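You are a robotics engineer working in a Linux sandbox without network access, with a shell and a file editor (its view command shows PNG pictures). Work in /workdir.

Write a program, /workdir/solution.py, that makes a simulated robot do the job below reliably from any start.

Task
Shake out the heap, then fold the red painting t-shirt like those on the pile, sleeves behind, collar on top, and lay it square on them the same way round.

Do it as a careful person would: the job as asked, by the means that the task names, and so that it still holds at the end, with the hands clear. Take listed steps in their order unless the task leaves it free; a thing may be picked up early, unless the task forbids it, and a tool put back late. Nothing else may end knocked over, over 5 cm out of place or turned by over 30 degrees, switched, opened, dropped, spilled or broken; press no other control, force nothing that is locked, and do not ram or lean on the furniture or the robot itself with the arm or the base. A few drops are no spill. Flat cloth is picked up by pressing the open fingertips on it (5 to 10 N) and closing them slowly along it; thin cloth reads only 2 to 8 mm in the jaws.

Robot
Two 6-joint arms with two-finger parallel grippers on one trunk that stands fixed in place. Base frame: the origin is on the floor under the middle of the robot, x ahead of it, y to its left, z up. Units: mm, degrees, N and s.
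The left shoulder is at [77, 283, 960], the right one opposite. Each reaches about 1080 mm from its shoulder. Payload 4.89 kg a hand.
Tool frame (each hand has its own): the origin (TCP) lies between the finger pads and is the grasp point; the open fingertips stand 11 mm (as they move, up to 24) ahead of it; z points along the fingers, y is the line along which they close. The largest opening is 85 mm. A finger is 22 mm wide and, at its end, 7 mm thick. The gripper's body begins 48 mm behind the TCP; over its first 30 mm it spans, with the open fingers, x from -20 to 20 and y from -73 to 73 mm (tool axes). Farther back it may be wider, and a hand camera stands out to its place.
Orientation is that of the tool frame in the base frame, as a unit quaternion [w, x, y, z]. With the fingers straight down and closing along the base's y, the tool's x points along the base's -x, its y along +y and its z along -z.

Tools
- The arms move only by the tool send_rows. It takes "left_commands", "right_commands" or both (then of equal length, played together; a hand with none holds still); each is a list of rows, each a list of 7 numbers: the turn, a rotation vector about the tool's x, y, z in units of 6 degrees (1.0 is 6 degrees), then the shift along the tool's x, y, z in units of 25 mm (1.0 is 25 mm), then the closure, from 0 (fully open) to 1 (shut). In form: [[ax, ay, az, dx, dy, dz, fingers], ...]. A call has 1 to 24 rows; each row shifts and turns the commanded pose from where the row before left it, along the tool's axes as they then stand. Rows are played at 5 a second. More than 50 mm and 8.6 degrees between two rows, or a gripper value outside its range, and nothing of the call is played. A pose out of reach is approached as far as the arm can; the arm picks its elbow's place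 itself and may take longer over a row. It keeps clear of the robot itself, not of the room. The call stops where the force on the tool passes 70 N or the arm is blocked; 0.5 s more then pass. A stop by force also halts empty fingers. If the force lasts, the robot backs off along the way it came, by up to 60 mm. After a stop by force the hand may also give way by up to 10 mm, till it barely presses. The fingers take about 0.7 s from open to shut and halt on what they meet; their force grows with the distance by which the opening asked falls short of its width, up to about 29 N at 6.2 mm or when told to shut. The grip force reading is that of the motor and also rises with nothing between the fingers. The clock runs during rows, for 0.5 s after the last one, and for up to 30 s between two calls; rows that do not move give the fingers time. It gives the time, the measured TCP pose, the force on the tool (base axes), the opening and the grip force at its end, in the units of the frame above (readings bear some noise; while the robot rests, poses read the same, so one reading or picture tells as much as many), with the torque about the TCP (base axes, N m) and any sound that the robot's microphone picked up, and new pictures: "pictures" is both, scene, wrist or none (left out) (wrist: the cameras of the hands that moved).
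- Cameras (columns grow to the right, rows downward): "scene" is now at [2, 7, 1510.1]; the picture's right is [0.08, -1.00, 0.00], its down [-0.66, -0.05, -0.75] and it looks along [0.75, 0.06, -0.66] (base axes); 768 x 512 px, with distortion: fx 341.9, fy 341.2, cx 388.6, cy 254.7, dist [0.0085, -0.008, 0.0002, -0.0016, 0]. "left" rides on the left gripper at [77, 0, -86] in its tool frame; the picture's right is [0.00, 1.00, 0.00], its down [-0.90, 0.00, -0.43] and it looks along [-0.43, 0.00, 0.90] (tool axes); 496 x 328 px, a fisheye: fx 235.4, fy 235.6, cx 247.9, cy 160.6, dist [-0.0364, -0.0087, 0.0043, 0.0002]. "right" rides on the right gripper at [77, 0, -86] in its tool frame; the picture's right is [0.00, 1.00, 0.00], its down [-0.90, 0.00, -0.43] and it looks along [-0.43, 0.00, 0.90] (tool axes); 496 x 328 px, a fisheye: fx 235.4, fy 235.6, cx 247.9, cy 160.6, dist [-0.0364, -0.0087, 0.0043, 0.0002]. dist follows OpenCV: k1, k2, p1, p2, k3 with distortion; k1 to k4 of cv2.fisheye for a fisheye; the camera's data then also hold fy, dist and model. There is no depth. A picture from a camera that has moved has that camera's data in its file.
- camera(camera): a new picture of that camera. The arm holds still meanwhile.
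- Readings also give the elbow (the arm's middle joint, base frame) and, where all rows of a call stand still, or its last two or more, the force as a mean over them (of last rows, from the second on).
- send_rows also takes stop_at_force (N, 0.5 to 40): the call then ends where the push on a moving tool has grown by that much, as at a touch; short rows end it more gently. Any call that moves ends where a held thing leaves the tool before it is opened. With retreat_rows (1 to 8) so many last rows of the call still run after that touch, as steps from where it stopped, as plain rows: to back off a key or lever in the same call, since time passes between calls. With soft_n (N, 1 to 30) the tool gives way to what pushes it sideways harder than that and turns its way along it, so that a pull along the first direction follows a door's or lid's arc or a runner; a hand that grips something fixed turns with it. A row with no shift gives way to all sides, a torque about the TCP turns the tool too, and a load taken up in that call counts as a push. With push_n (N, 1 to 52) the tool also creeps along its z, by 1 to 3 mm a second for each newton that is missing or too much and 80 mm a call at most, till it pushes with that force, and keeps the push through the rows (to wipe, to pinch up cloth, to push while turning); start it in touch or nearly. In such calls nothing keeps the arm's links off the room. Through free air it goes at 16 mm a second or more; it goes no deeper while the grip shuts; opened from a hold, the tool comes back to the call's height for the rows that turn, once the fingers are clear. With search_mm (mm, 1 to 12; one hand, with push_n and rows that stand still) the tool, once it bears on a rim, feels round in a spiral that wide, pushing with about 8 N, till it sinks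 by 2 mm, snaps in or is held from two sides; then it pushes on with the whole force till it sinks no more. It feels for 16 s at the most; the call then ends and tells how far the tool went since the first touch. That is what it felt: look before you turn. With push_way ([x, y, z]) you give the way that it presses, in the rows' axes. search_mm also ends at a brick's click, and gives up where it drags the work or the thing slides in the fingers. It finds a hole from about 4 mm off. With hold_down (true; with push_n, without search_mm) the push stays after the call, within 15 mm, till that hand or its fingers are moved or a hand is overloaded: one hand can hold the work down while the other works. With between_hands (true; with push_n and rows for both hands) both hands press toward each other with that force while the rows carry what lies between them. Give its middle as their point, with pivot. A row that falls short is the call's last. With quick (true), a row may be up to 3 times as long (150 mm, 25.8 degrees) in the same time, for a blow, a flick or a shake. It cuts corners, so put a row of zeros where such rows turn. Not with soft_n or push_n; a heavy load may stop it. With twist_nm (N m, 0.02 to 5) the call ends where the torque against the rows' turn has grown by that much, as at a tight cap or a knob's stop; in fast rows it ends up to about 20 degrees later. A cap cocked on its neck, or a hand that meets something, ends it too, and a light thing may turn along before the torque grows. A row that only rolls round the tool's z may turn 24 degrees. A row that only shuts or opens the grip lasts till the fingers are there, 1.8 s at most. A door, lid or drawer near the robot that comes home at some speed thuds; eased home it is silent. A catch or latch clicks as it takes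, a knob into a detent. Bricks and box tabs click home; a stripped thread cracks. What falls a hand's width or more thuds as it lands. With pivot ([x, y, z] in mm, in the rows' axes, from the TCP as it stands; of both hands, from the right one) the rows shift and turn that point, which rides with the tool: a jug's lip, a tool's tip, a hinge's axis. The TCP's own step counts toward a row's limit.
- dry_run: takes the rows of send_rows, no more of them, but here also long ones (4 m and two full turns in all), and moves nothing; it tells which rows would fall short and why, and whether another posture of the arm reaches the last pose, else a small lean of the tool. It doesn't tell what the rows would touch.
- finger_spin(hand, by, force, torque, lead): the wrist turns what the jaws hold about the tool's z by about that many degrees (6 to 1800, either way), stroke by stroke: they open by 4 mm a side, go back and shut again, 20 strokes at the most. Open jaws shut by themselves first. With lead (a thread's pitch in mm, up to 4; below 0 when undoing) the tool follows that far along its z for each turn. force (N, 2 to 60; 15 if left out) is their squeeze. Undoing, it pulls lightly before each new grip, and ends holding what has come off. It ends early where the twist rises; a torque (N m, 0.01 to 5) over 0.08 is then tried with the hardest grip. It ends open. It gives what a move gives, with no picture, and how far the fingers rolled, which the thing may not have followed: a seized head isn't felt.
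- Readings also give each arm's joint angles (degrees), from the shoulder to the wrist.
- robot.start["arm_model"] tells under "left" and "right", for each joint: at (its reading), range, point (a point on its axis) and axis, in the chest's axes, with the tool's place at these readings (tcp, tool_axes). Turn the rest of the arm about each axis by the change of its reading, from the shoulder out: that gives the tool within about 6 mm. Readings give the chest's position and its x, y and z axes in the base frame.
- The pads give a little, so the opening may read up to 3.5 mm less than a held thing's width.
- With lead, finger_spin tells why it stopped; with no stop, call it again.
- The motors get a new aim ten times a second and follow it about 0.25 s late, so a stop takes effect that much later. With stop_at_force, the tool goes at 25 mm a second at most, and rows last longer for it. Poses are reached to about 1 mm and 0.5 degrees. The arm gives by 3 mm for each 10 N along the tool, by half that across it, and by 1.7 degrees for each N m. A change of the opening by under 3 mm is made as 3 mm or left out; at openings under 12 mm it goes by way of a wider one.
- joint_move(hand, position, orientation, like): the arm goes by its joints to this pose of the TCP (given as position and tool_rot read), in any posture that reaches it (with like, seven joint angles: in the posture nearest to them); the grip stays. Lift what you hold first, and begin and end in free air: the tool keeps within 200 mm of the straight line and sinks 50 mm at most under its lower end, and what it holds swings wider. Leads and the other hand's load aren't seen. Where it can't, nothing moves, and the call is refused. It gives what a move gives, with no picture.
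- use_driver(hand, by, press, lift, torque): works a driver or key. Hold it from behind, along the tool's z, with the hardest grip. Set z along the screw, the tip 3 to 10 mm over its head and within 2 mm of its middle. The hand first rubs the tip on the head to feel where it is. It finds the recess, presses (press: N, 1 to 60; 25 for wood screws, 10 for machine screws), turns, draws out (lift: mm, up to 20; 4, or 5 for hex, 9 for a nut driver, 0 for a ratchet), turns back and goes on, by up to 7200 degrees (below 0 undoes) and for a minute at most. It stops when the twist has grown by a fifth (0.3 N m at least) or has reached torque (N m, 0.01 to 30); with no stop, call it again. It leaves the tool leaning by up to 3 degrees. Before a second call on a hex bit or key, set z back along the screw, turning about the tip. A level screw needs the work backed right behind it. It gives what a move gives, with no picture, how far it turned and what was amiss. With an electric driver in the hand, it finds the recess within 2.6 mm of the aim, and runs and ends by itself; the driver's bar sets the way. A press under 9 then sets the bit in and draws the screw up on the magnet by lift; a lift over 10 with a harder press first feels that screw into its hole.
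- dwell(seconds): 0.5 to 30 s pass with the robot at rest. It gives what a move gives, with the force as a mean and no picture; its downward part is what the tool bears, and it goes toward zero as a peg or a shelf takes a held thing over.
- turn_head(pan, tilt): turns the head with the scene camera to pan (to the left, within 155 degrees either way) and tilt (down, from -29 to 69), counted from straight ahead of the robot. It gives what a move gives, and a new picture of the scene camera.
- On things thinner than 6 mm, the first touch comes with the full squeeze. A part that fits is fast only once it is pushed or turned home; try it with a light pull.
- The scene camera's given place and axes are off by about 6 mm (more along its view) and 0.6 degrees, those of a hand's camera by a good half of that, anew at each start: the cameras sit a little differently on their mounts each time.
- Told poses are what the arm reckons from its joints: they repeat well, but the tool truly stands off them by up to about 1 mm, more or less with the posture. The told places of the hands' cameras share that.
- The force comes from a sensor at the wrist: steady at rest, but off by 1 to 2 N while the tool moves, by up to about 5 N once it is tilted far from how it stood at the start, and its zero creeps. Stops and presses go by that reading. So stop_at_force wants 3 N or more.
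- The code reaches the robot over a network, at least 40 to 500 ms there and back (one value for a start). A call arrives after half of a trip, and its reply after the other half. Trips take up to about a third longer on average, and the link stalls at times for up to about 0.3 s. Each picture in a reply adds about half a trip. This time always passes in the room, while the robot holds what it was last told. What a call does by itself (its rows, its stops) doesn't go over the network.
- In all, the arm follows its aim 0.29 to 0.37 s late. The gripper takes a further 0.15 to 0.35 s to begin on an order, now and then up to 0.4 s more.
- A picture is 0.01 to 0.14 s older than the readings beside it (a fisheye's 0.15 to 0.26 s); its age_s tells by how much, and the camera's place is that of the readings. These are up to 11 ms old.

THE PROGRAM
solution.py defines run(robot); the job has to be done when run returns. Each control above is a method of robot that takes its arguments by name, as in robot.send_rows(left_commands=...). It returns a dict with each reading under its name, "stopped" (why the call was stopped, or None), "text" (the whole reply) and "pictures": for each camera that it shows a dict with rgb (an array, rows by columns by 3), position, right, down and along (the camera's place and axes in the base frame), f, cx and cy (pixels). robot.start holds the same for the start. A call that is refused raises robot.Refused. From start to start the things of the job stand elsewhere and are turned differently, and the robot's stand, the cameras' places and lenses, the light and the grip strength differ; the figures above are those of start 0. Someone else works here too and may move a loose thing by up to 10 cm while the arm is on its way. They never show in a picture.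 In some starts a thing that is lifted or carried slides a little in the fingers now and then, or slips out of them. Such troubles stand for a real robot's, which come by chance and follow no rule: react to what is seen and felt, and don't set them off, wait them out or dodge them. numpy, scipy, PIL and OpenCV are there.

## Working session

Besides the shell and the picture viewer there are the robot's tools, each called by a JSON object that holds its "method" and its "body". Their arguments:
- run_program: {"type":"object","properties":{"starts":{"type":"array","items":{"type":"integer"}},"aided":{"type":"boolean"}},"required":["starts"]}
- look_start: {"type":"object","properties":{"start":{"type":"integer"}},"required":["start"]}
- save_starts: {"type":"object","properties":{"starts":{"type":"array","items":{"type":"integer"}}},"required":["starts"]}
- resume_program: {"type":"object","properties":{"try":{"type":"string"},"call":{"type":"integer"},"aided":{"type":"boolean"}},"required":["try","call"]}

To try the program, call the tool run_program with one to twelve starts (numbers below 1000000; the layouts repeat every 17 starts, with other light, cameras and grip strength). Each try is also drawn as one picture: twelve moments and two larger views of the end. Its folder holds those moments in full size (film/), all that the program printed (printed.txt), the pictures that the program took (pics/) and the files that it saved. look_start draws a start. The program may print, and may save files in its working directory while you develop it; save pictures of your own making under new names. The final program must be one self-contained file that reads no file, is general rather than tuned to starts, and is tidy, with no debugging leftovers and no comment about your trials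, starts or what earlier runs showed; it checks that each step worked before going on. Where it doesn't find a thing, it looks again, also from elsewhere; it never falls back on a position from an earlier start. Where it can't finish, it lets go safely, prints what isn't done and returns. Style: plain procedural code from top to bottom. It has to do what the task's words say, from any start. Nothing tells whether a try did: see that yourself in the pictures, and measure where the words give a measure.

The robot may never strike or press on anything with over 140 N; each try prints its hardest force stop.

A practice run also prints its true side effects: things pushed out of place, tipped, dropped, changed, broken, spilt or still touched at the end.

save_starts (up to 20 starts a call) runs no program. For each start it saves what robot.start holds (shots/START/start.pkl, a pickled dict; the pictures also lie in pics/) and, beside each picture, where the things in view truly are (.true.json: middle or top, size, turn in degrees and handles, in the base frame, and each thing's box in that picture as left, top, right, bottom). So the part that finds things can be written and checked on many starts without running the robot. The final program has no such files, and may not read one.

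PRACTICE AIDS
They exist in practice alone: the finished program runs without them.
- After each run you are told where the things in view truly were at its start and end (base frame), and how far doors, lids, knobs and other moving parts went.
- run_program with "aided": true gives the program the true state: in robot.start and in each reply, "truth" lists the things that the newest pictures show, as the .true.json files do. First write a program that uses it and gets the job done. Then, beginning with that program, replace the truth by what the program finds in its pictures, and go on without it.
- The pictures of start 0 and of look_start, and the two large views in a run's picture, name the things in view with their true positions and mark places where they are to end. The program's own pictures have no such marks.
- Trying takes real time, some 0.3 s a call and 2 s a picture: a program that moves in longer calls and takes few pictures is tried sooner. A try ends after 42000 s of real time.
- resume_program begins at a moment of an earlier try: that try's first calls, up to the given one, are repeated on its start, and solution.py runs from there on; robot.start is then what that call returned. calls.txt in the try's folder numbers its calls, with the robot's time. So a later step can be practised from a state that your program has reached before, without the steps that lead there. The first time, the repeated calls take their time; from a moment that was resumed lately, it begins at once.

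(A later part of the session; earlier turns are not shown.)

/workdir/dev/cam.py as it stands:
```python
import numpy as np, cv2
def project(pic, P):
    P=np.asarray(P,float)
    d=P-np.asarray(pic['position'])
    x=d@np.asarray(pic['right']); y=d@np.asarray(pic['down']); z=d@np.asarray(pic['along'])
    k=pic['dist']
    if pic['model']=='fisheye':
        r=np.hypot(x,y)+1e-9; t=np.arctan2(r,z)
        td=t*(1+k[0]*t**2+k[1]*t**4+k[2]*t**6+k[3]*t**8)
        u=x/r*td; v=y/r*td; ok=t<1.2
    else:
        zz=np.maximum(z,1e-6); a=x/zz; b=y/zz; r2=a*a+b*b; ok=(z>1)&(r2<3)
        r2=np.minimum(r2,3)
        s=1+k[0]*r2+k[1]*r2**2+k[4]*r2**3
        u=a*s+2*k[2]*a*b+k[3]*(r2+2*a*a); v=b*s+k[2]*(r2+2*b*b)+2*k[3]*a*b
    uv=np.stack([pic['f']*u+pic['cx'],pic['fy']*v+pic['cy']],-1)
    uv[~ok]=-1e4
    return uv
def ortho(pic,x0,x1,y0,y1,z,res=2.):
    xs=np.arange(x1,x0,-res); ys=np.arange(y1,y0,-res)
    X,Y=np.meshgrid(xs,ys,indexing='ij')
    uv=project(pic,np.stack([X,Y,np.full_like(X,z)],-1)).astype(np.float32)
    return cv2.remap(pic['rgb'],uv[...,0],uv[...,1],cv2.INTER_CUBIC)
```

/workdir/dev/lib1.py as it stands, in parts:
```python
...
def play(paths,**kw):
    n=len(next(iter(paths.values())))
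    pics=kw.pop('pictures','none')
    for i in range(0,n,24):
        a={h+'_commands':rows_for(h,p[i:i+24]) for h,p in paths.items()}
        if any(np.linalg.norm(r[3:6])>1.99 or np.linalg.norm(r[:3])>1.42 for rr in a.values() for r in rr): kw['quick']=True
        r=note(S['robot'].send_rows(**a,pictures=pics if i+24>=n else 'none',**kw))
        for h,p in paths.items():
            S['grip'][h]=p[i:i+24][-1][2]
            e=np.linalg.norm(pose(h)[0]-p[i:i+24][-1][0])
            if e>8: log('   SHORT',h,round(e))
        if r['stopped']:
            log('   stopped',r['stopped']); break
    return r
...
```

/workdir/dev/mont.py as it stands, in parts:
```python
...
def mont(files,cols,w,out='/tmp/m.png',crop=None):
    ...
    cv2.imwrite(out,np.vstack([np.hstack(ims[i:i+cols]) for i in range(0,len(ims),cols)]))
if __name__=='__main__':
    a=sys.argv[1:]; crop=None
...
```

```bash
cd /workdir/dev && cat > kv.py <<'EOF'
import sys,glob,pickle,cv2,numpy as np,re,mont
# usage: kv.py run cols width tag:cam[,tag:cam...] starts...
from cam import *
def load(run,s,tag,i=0):
    f=sorted(glob.glob(f'/workdir/runs/{run}_start{s}/k*_{tag}.pkl'))
    return pickle.load(open(f[i],'rb')) if len(f)>i and f else None
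def redcrop(im,pad=40,asp=1.0):
    f=im.astype(int); m=((f[...,0]>1.6*f[...,1])&(f[...,0]>40)).astype(np.uint8)
    n,lab,st,_=cv2.connectedComponentsWithStats(m)
    if n<2: return im
    x,y,w,h,_=st[1+np.argmax(st[1:,4])]; s=max(w,h)+2*pad; cx,cy=x+w//2,y+h//2
    return cv2.getRectSubPix(im,(int(s),int(s)),(float(cx),float(cy)))
if __name__=='__main__':
    run,cols,w,spec=sys.argv[1:5]; starts=sys.argv[5:] or [re.search(r'start(\d+)',f).group(1) for f in sorted(glob.glob(f'/workdir/runs/{run}_start*'))]
    ims=[]
    for s in starts:
        for sp in spec.split(','):
            t=sp.split(':'); i=0
            if '.' in t[0]: t[0],i=t[0].split('.'); i=int(i)
            r=load(run,s,t[0],i)
            if r is None or t[1] not in r['pictures']: ims.append(np.zeros((10,15,3),np.uint8)); continue
            im=r['pictures'][t[1]]['rgb']
            if len(t)>2: im=redcrop(im,25)
            im=cv2.resize(im[:,:,::-1],(int(w),int(int(w)*im.shape[0]/im.shape[1])),interpolation=cv2.INTER_CUBIC)
            cv2.putText(im,f'{s} {sp}',(4,14),0,0.5,(0,0,0),3); cv2.putText(im,f'{s} {sp}',(4,14),0,0.5,(0,255,255),1)
            ims.append(im)
    mont.mont(ims,int(cols),int(w))
EOF
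python3 kv.py 007 6 320 spread:scene:c,laid:scene:c 5 14 12 4 16 1 22 31 29 21 33 18
```

```text
(no output)
```

View /tmp/m.png

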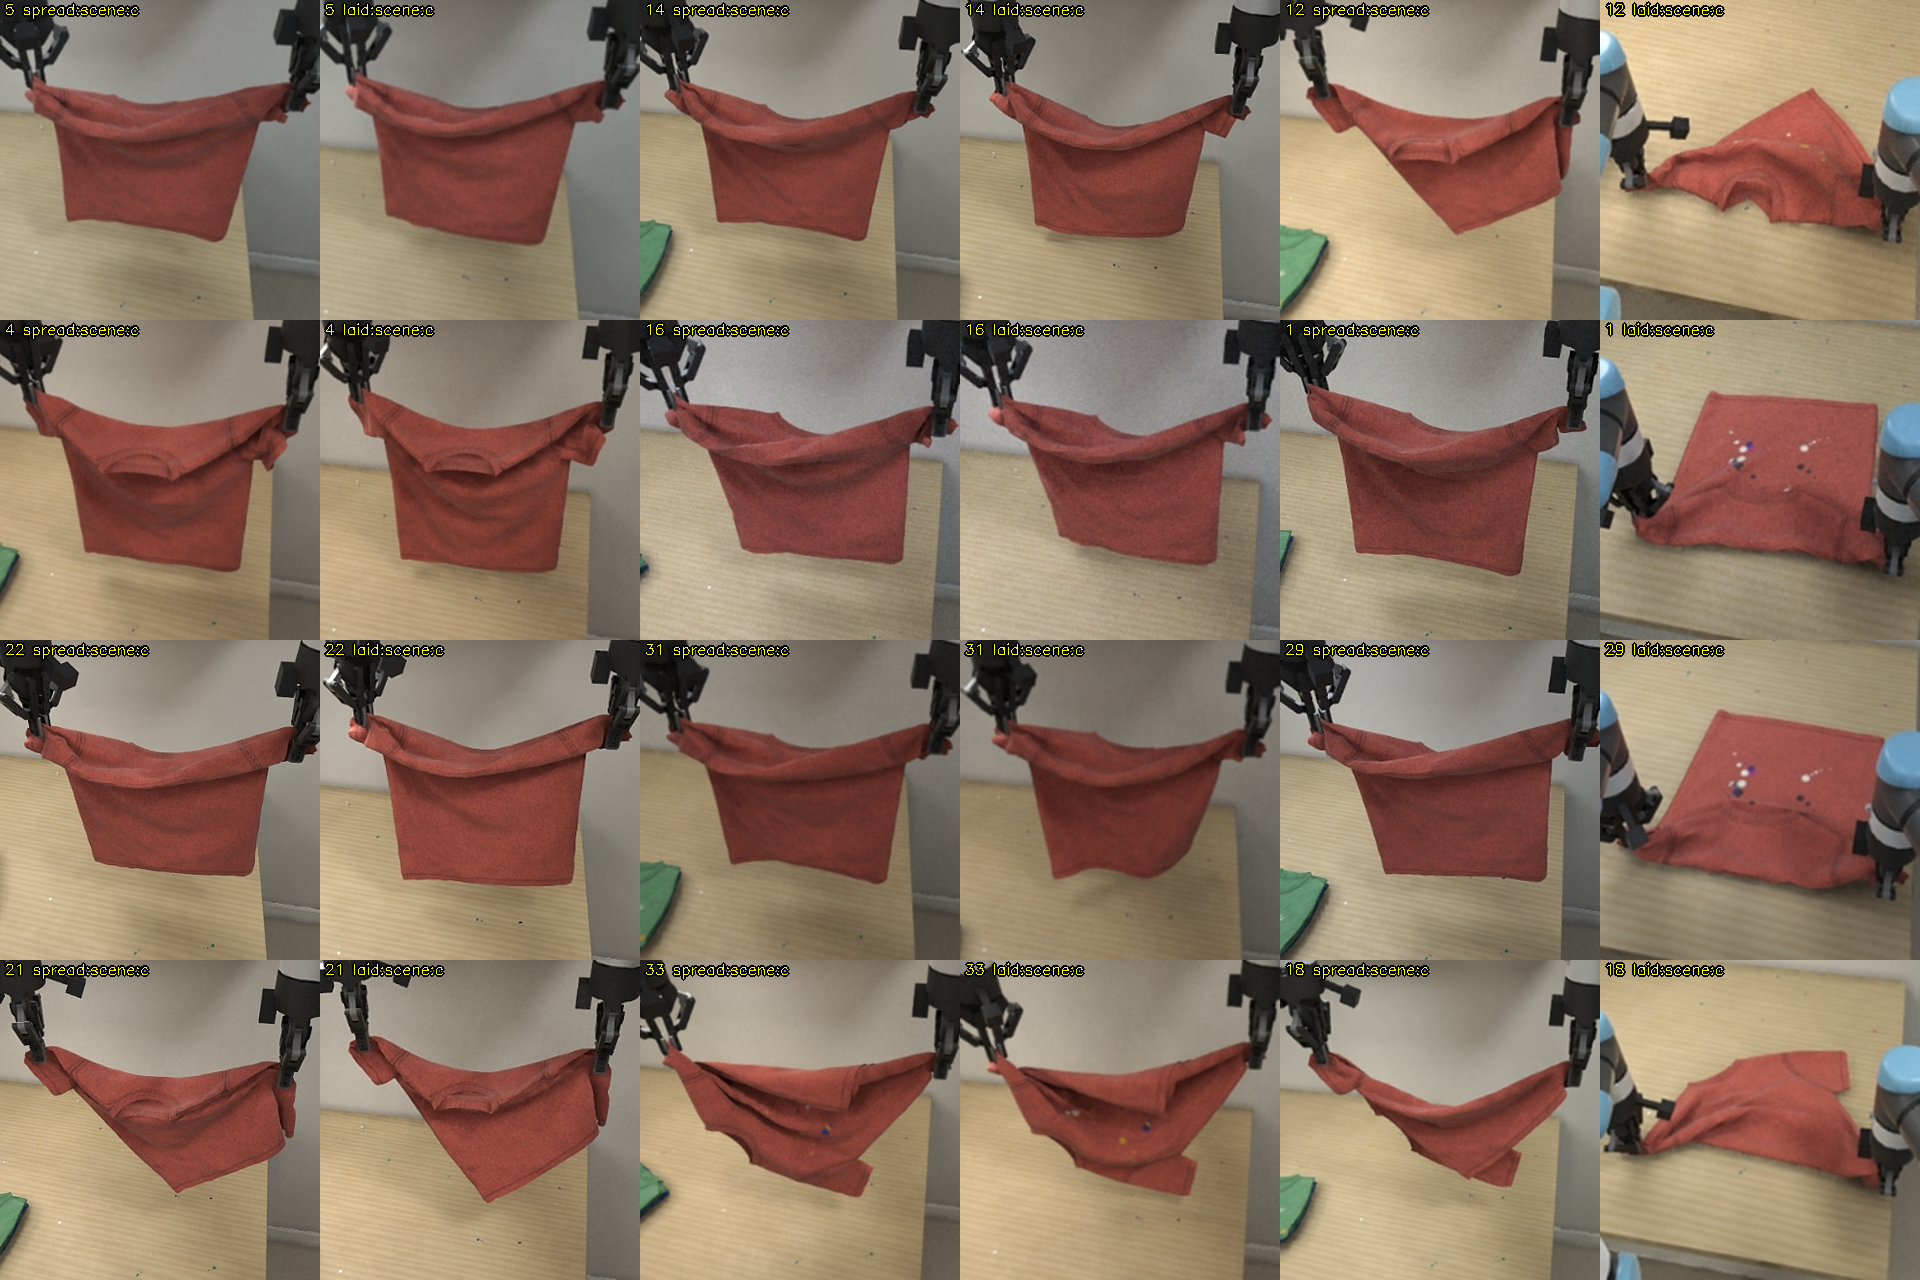

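```bash
cd /workdir/dev; ls ../runs/007_start1/*.pkl | xargs -n1 basename | tr '\n' ' '; grep " T " ../runs/007_start1/log.txt | cut -c1-160 | tail -14; python3 - <<'EOF'
import kv,mont
ims=[]
for s,tag,i in [(1,'flat',0),(1,'side',0),(1,'side',1),(29,'sleeves',0),(29,'side',0),(29,'side',1)]:
    ims.append(kv.redcrop(kv.load('007',s,tag,i)['pictures']['left']['rgb'],20)[:,:,::-1])
mont.mont(ims,3,560)
EOF
```

```text
k001_heap.pkl k004_pinch.pkl k006_hang.pkl k007_pre.pkl k008_in.pkl k009_shut.pkl k011_spread.pkl k013_laid.pkl k016_flat.pkl k018_pinch.pkl k021_sl.pkl k023_pinch.pkl k026_side.pkl k028_pinch.pkl k031_sl.pkl k033_pinch.pkl k036_side.pkl    T pre [[540, 209, 784], [479, 192, 967], [551, 229, 1291], [519, 178, 842]] neck [576.0, 216.0, 1112.0] open 0.08 top 1309.0
   T in [[552, 221, 785], [477, 210, 966], [552, 229, 1292], [529, 207, 840]] neck [580.0, 211.0, 1113.0] open 0.08 top 1309.0
   T shut [[546, 217, 784], [485, 202, 966], [552, 230, 1292], [524, 201, 841]] neck [580.0, 218.0, 1112.0] open 0.08 top 1309.0
   T spread [[561, 69, 827], [539, 407, 854], [586, 415, 1186], [568, -7, 1179]] neck [625.0, 236.0, 1110.0] open 0.22 top 1207.0
   T laid [[792, 78, 742], [759, 427, 747], [458, 416, 760], [438, -3, 755]] neck [533.0, 241.0, 749.0] open 0.71 top 784.0
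   T flat [[792, 78, 742], [759, 427, 747], [459, 425, 769], [448, -11, 753]] neck [533.0, 240.0, 748.0] open 0.72 top 790.0
   T pinch [[792, 87, 742], [739, 434, 747], [481, 431, 766], [449, -12, 753]] neck [533.0, 240.0, 747.0] open 0.7 top 789.0
   T sl [[792, 87, 742], [660, 398, 744], [564, 311, 754], [449, -12, 753]] neck [531.0, 238.0, 746.0] open 0.53 top 800.0
   T pinch [[792, 88, 742], [655, 391, 742], [563, 314, 754], [449, -12, 753]] neck [532.0, 239.0, 746.0] open 0.54 top 798.0
   T side [[792, 77, 742], [781, 301, 755], [562, 326, 753], [449, -12, 753]] neck [532.0, 239.0, 746.0] open 0.53 top 799.0
   T pinch [[792, 77, 742], [781, 301, 755], [562, 326, 753], [467, -15, 747]] neck [533.0, 239.0, 746.0] open 0.53 top 799.0
   T sl [[744, 80, 742], [780, 300, 755], [562, 327, 753], [465, 148, 783]] neck [532.0, 239.0, 746.0] open 0.39 top 799.0
   T pinch [[738, 83, 741], [779, 295, 759], [562, 327, 753], [466, 145, 782]] neck [532.0, 239.0, 746.0] open 0.4 top 799.0
   T side [[776, 197, 755], [779, 297, 759], [562, 327, 753], [470, 145, 782]] neck [532.0, 240.0, 746.0] open 0.36 top 799.0
```

View /tmp/m.png

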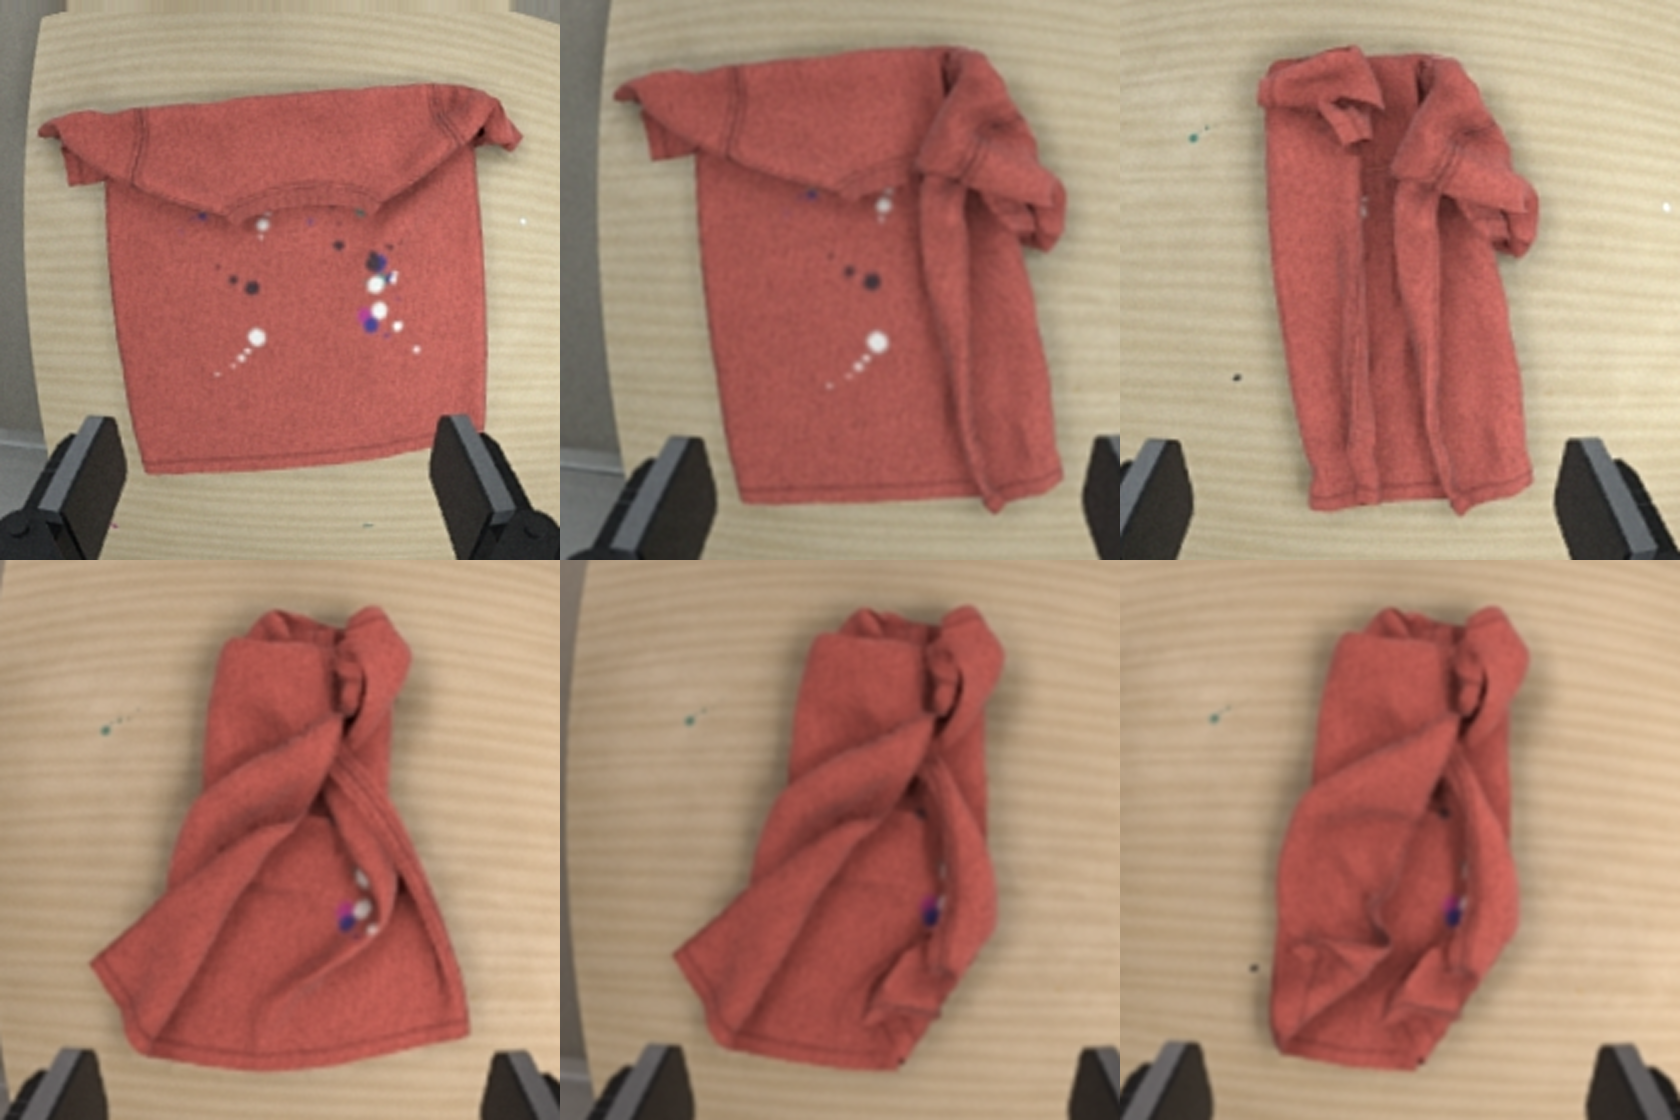

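```bash
cd /workdir/dev; python3 - <<'EOF'
import pickle,cv2,numpy as np,mont
ims=[]
for s in [15,11,0,2]:
    im=pickle.load(open(f'../shots/{s}/start.pkl','rb'))['pictures']['scene']['rgb'][:150,:640,::-1]
    im=cv2.resize(im,None,fx=2.5,fy=2.5,interpolation=cv2.INTER_CUBIC)
    ims.append(im)
cv2.imwrite('/tmp/m.png',np.vstack(ims))
EOF
```

```text
(no output)
```

View /tmp/m.png

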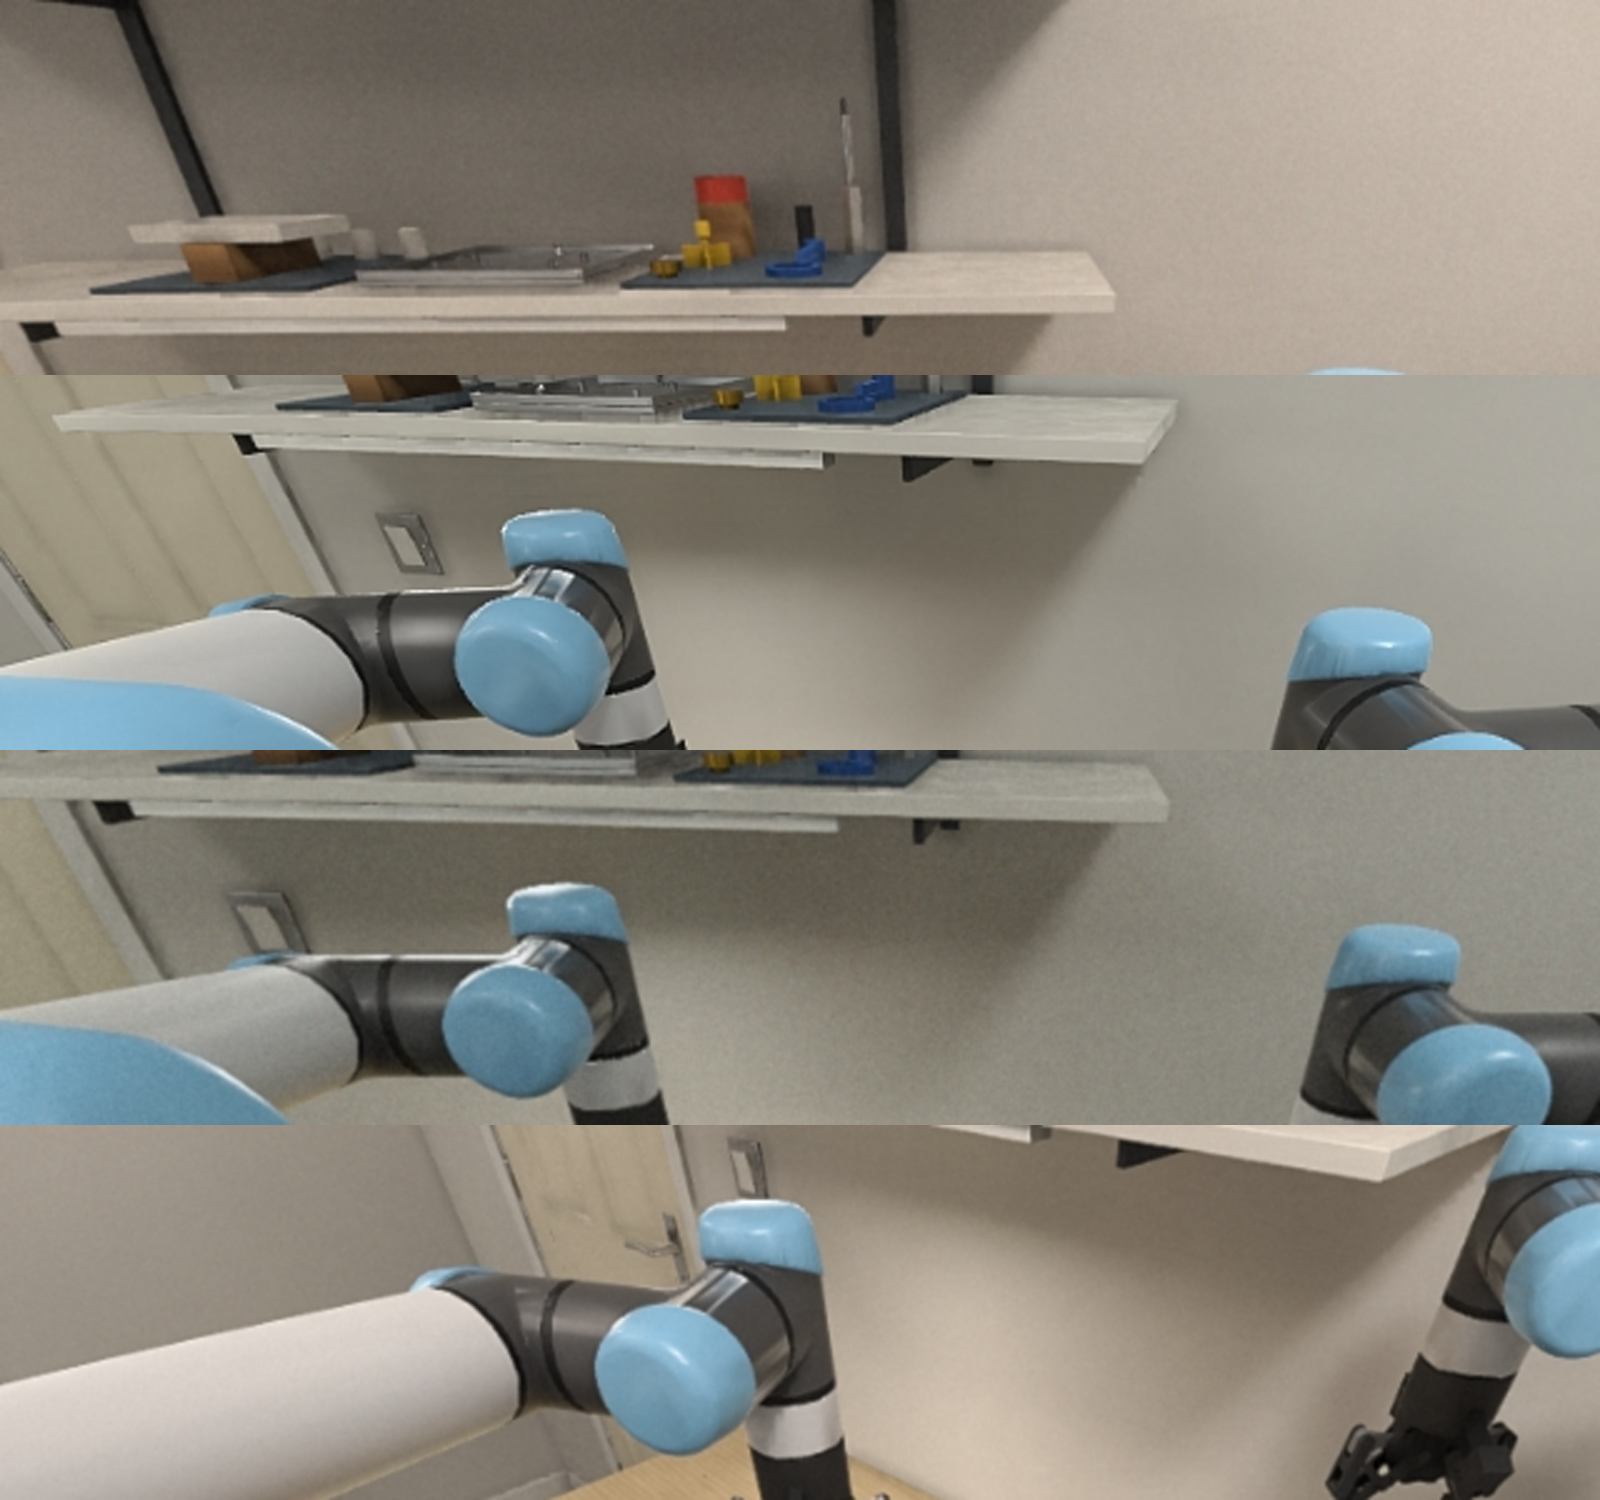

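```bash
cd /workdir/dev; ls; echo; cat lib1.py; echo ------; cat vis.py
```

```text
cam.py
e1.py
e2.py
e2b.py
e3.py
fake.py
kin.py
kv.py
lib0.py
lib1.py
mk.sh
mont.py
t_e3.py
t_kin.py
t_tab.py
vis.py

import time, os, pickle, traceback
import numpy as np, cv2
from scipy.spatial.transform import Rotation as Rot, Slerp
S={}
HANDS=('left','right')
OTHER={'left':'right','right':'left'}
Z=738.
def init(robot):
    S['robot']=robot; S['r']=dict(robot.start); S['t0']=time.time(); S['log']=open('log.txt','w'); S['n']=0
    S['grip']={h:(1.0 if robot.start[h+'_finger_gap']<20 else 1-min(1,robot.start[h+'_finger_gap']/85)) for h in HANDS}
    S['R']={h:pose(h)[1] for h in HANDS}; S['lean']={h:0 for h in HANDS}
    S['start']=int(os.getcwd().split('start')[-1])
def log(*a):
    print(*a,file=S['log'],flush=True)
def note(r):
    S['r'].update(r); S['n']+=1
    extra=[l for l in r['text'].split('\n') if l and not l.startswith(('left_','right_','chest','head pan','time_s','left joints','right joints'))]
    if extra: log('   text:',' | '.join(extra)[:400])
    return r
def pose(h):
    q=S['r'][h+'_tool_rot']
    return np.array(S['r'][h+'_position'],float), Rot.from_quat([q[1],q[2],q[3],q[0]])
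def down(yaw=0,tilt=0,roll=0):
    return Rot.from_euler('z',yaw,degrees=True)*Rot.from_euler('x',roll,degrees=True)*Rot.from_euler('y',180-tilt,degrees=True)
def heading(d): return float(np.degrees(np.arctan2(d[1],d[0])))
def unit(d): d=np.asarray(d,float); return d/(np.linalg.norm(d)+1e-9)
def way(a): return np.array([np.cos(np.radians(a)),np.sin(np.radians(a)),0])
def wrap(a): return (a+180)%360-180
def yaw_of(R): return heading(R.apply([0,1,0]))-90
UP=np.array([0,0,1.])
def rows_for(h,path):
    p,R=pose(h); out=[]
    for (q,Q,g) in path:
        out.append([*(np.degrees((R.inv()*Q).as_rotvec())/6),*(R.inv().apply(q-p)/25),float(g)]); p,R=q,Q
    return [[float(v) for v in r] for r in out]
def play(paths,**kw):
    n=len(next(iter(paths.values())))
    pics=kw.pop('pictures','none')
    for i in range(0,n,24):
        a={h+'_commands':rows_for(h,p[i:i+24]) for h,p in paths.items()}
        if any(np.linalg.norm(r[3:6])>1.99 or np.linalg.norm(r[:3])>1.42 for rr in a.values() for r in rr): kw['quick']=True
        r=note(S['robot'].send_rows(**a,pictures=pics if i+24>=n else 'none',**kw))
        for h,p in paths.items():
            S['grip'][h]=p[i:i+24][-1][2]
            e=np.linalg.norm(pose(h)[0]-p[i:i+24][-1][0])
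            if e>8: log('   SHORT',h,round(e))
        if r['stopped']:
            log('   stopped',r['stopped']); break
    return r
def line(p,R,q,Q,g0,g1,n):
    sl=Slerp([0,1],Rot.concatenate([R,Q]))
    return [(p+(q-p)*t,sl(t),g1) for t in np.arange(1,n+1)/n]
def go(*legs,**kw):
    """each leg: dict(left=(p,R,g),right=...,step=,turn=,n=)"""
    hs=[h for h in HANDS if any(h in l for l in legs)]
    cur={h:(pose(h)[0],S['R'][h],S['grip'][h]) for h in hs}; paths={h:[] for h in hs}
    for l in legs:
        n=l.get('n',1); T={}; step=l.get('step',45); turn=l.get('turn',max(8,min(24,step/5)))
        for h in hs:
            p,R,g=cur[h]; t=l.get(h,(None,))
            q=np.array(t[0],float) if t[0] is not None else p
            Q=t[1] if len(t)>1 and t[1] is not None else R
            g1=t[2] if len(t)>2 else g
            T[h]=(p,R,q,Q,g,g1); cur[h]=(q,Q,g1)
            n=max(n,int(np.ceil(np.linalg.norm(q-p)/step)),int(np.ceil(np.degrees((R.inv()*Q).magnitude())/turn)))
        for h in hs: paths[h]+=line(*T[h],n)
    for h in hs:
        S['R'][h]=cur[h][1]
        need=np.array([lean_needed(h,p,R) for p,R,g in paths[h]])
        k=np.arange(len(need)); need=np.max(need[None]-6*abs(k[:,None]-k[None]),1); need=np.maximum(need,S['lean'][h]-6*(k+1))
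        paths[h]=[(p,leaned(h,p,R,a),g) for (p,R,g),a in zip(paths[h],need)]; S['lean'][h]=need[-1]
    return play(paths,**kw)
def leaned(h,p,R,a):
    return Rot.from_rotvec(np.cross(unit((p-base(h))*[1,1,0]),UP)*np.radians(a))*R
def lean_needed(h,p,R):
    for a in range(0,70,2):
        j=joints(h,p,leaned(h,p,R,a))
        if j is not None and j[2]>22: return a
    log('   UNREACHABLE',h,p.round()); return 60
def say(tag):
    r=S['r']
    log(f"[{tag}] #{S['n']} real {time.time()-S['t0']:.0f} sim {r['time_s']}",*[f"{h[0]}:{np.round(r[h+'_position']).astype(int).tolist()} gap {r[h+'_finger_gap']} gf {r[h+'_grasp_force']} F {r[h+'_force']}" for h in HANDS])
def truth(name='red'):
    t=S['r'].get('truth') or []
    if isinstance(t,dict): t=t.get('things',[])
    for o in t:
        if o['name'].startswith(name): return o
def keep(tag,r):
    o=truth()
    if o: log('   T',tag,np.array(o['own_corners']).astype(int).tolist(),'neck',o['neck'],'open',o['lies_open'],'top',o['top_z'])
    pickle.dump(dict(r),open(f"k{S['n']:03d}_{tag}.pkl",'wb'))
    return r['pictures']
def shot(c,tag):
    return keep(tag,note(S['robot'].camera(camera=c)))[c]
def tip(gap):
    return 11+13/13.9*(np.sqrt(57.15**2-(gap/2-4.9)**2)-43.0)
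def base(h): return np.array([60,420*SIDE[h],960.])
def radial(h,p): return float(np.hypot(*(np.asarray(p)[:2]-base(h)[:2])))
def near_yaw(h,p,yaw,period=180):
    """the equivalent yaw nearest to the middle of the wrist's range and the present yaw"""
    mid=heading(np.asarray(p)[:2]-base(h)[:2])+SIDE[h]*10
    now=mid+wrap(yaw_of(S['R'][h])-mid)
    c=[yaw+period*k for k in range(-4,5) if abs(yaw+period*k-mid)<=(135 if period==180 else 180)]
    return min(c,key=lambda a:abs(a-now)+0.3*abs(a-mid))
def shut(hs,**kw):
    r=note(S['robot'].send_rows(**{h+'_commands':[[0,0,0,0,0,0,1.0]] for h in hs},**kw))
    for h in hs: S['grip'][h]=1.0
    return r
def pinch(spec,z=None,push=7,extra={}):
    """spec: hand -> (xy, yaw, gap)"""
    z=Z+6 if z is None else z
    l1=dict(step=100,**extra); l2=dict(step=45); l3=dict(step=20)
    for h,(p,yaw,gap) in spec.items():
        R=down(yaw); g=1-gap/85; q=np.array([p[0],p[1],z+tip(gap)])
        l1[h]=(q+UP*75,R,g); l2[h]=(q+UP*20,); l3[h]=(q,)
    go(l1,dict(n=1),l2,l3); say('down')
    r=shut(list(spec),push_n=push,pictures='wrist'); keep('pinch',r); say('pinch')
SIDE={'left':1,'right':-1}
def joints(h,p,R):
    s=SIDE[h]; M=R.as_matrix(); xt,zt=M[:,0],M[:,2]
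    P=np.asarray(p,float)-242*zt-[60,420*s,960]
    rho=np.hypot(P[0],P[1])
    if rho<140: return None
    psi=np.arctan2(P[1],P[0])+s*np.arcsin(134/rho)
    e=np.array([np.cos(psi),np.sin(psi),0]); n=np.array([-e[1],e[0],0])
    a5=np.cross(zt,n); a5/=np.linalg.norm(a5)+1e-9
    Q=P-100*a5; r,z=Q@e,Q[2]; d=np.hypot(r,z)
    c=(d*d-425**2-392**2)/(2*425*392)
    if abs(c)>1: return None
    j3=np.arccos(c); j2=np.arctan2(r,z)-np.arctan2(392*np.sin(j3),425+392*c)
    ph=np.arctan2(a5@e,a5[2])
    if ph<-np.pi/2: ph+=2*np.pi
    j4=j2+j3+np.pi/2-ph
    j5=np.arccos(np.clip(-s*zt@n,-1,1))
    j6=s*np.arctan2(np.cross(a5,-xt)@-zt,a5@-xt)
    return np.degrees([-s*psi,j2,j3,j4,j5,j6])
------
def tints(rgb):
    l=np.log(cv2.GaussianBlur(rgb.astype(np.float32),(0,0),0.7)+6)
    return l[...,0]-l[...,1], l[...,1]-l[...,2], l[...,1]
def largest(mask):
    n,lab,st,_=cv2.connectedComponentsWithStats(mask.astype(np.uint8),connectivity=8)
    if n<2: return np.zeros(mask.shape,bool)
    return lab==1+np.argmax(st[1:,4])
def red_mask(rgb):
    a,b,l=tints(rgb)
    m=(a>0.45)&(a-b>0.3)&(rgb[...,0]>25)
    return cv2.morphologyEx(m.astype(np.uint8),cv2.MORPH_OPEN,np.ones((2,2),np.uint8),anchor=(0,0))>0 if 0 else m
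def rays(pic,uv):
    uv=np.asarray(uv,float).reshape(-1,1,2)
    K=np.array([[pic['f'],0,pic['cx']],[0,pic['fy'],pic['cy']],[0,0,1]]); k=np.asarray(pic['dist'],float)
    xy=(cv2.fisheye.undistortPoints(uv,K,k[:4]) if pic['model']=='fisheye' else cv2.undistortPoints(uv,K,k)).reshape(-1,2)
    d=xy[:,:1]*pic['right']+xy[:,1:]*pic['down']+pic['along']
    return d/np.linalg.norm(d,axis=1,keepdims=True)
def on_level(pic,uv,z):
    d=rays(pic,uv); o=np.asarray(pic['position'])
    return o+d*((z-o[2])/d[:,2:])
def find_table(pic,z=738):
    red=largest(red_mask(pic['rgb'])).astype(np.uint8)
    a,b,l=tints(cv2.GaussianBlur(pic['rgb'],(0,0),1.2))
    ring=(cv2.dilate(red,np.ones((61,61),np.uint8))>0)&(cv2.dilate(red,np.ones((21,21),np.uint8))==0)
    ring&=b>=np.percentile(b[ring],50)
    a0,b0,l0=np.median(a[ring]),np.median(b[ring]),np.median(l[ring])
    m=(abs(a-a0)<0.07)&(b>b0-0.11)&(b<b0+0.15)&(l>l0-0.6)
    m&=np.hypot(*np.gradient(cv2.GaussianBlur(l,(0,0),1.0)))<0.016
    m=largest(cv2.morphologyEx(m.astype(np.uint8),cv2.MORPH_OPEN,np.ones((5,5),np.uint8)))
    m=cv2.dilate(m.astype(np.uint8),np.ones((7,7),np.uint8))>0
    c=max(cv2.findContours(m.astype(np.uint8),cv2.RETR_EXTERNAL,cv2.CHAIN_APPROX_NONE)[0],key=len)[:,0]
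    P=on_level(pic,c,z)[:,:2]
    best=None
    for yaw in np.arange(-70,20,0.25):
        u=np.array([np.cos(np.radians(yaw)),np.sin(np.radians(yaw))]); v=np.array([-u[1],u[0]])
        U,V=P@u,P@v
        u0,u1,v0=np.percentile(U,1),np.percentile(U,99),np.percentile(V,1)
        sc=np.sum(abs(U-u0)<8)+np.sum(abs(U-u1)<8)+np.sum(abs(V-v0)<8)
        if best is None or sc>best[0]: best=(sc,yaw,u*np.median(U[abs(U-u0)<12])+v*np.median(V[abs(V-v0)<12]),u1-u0)
    return best[1:],m
```

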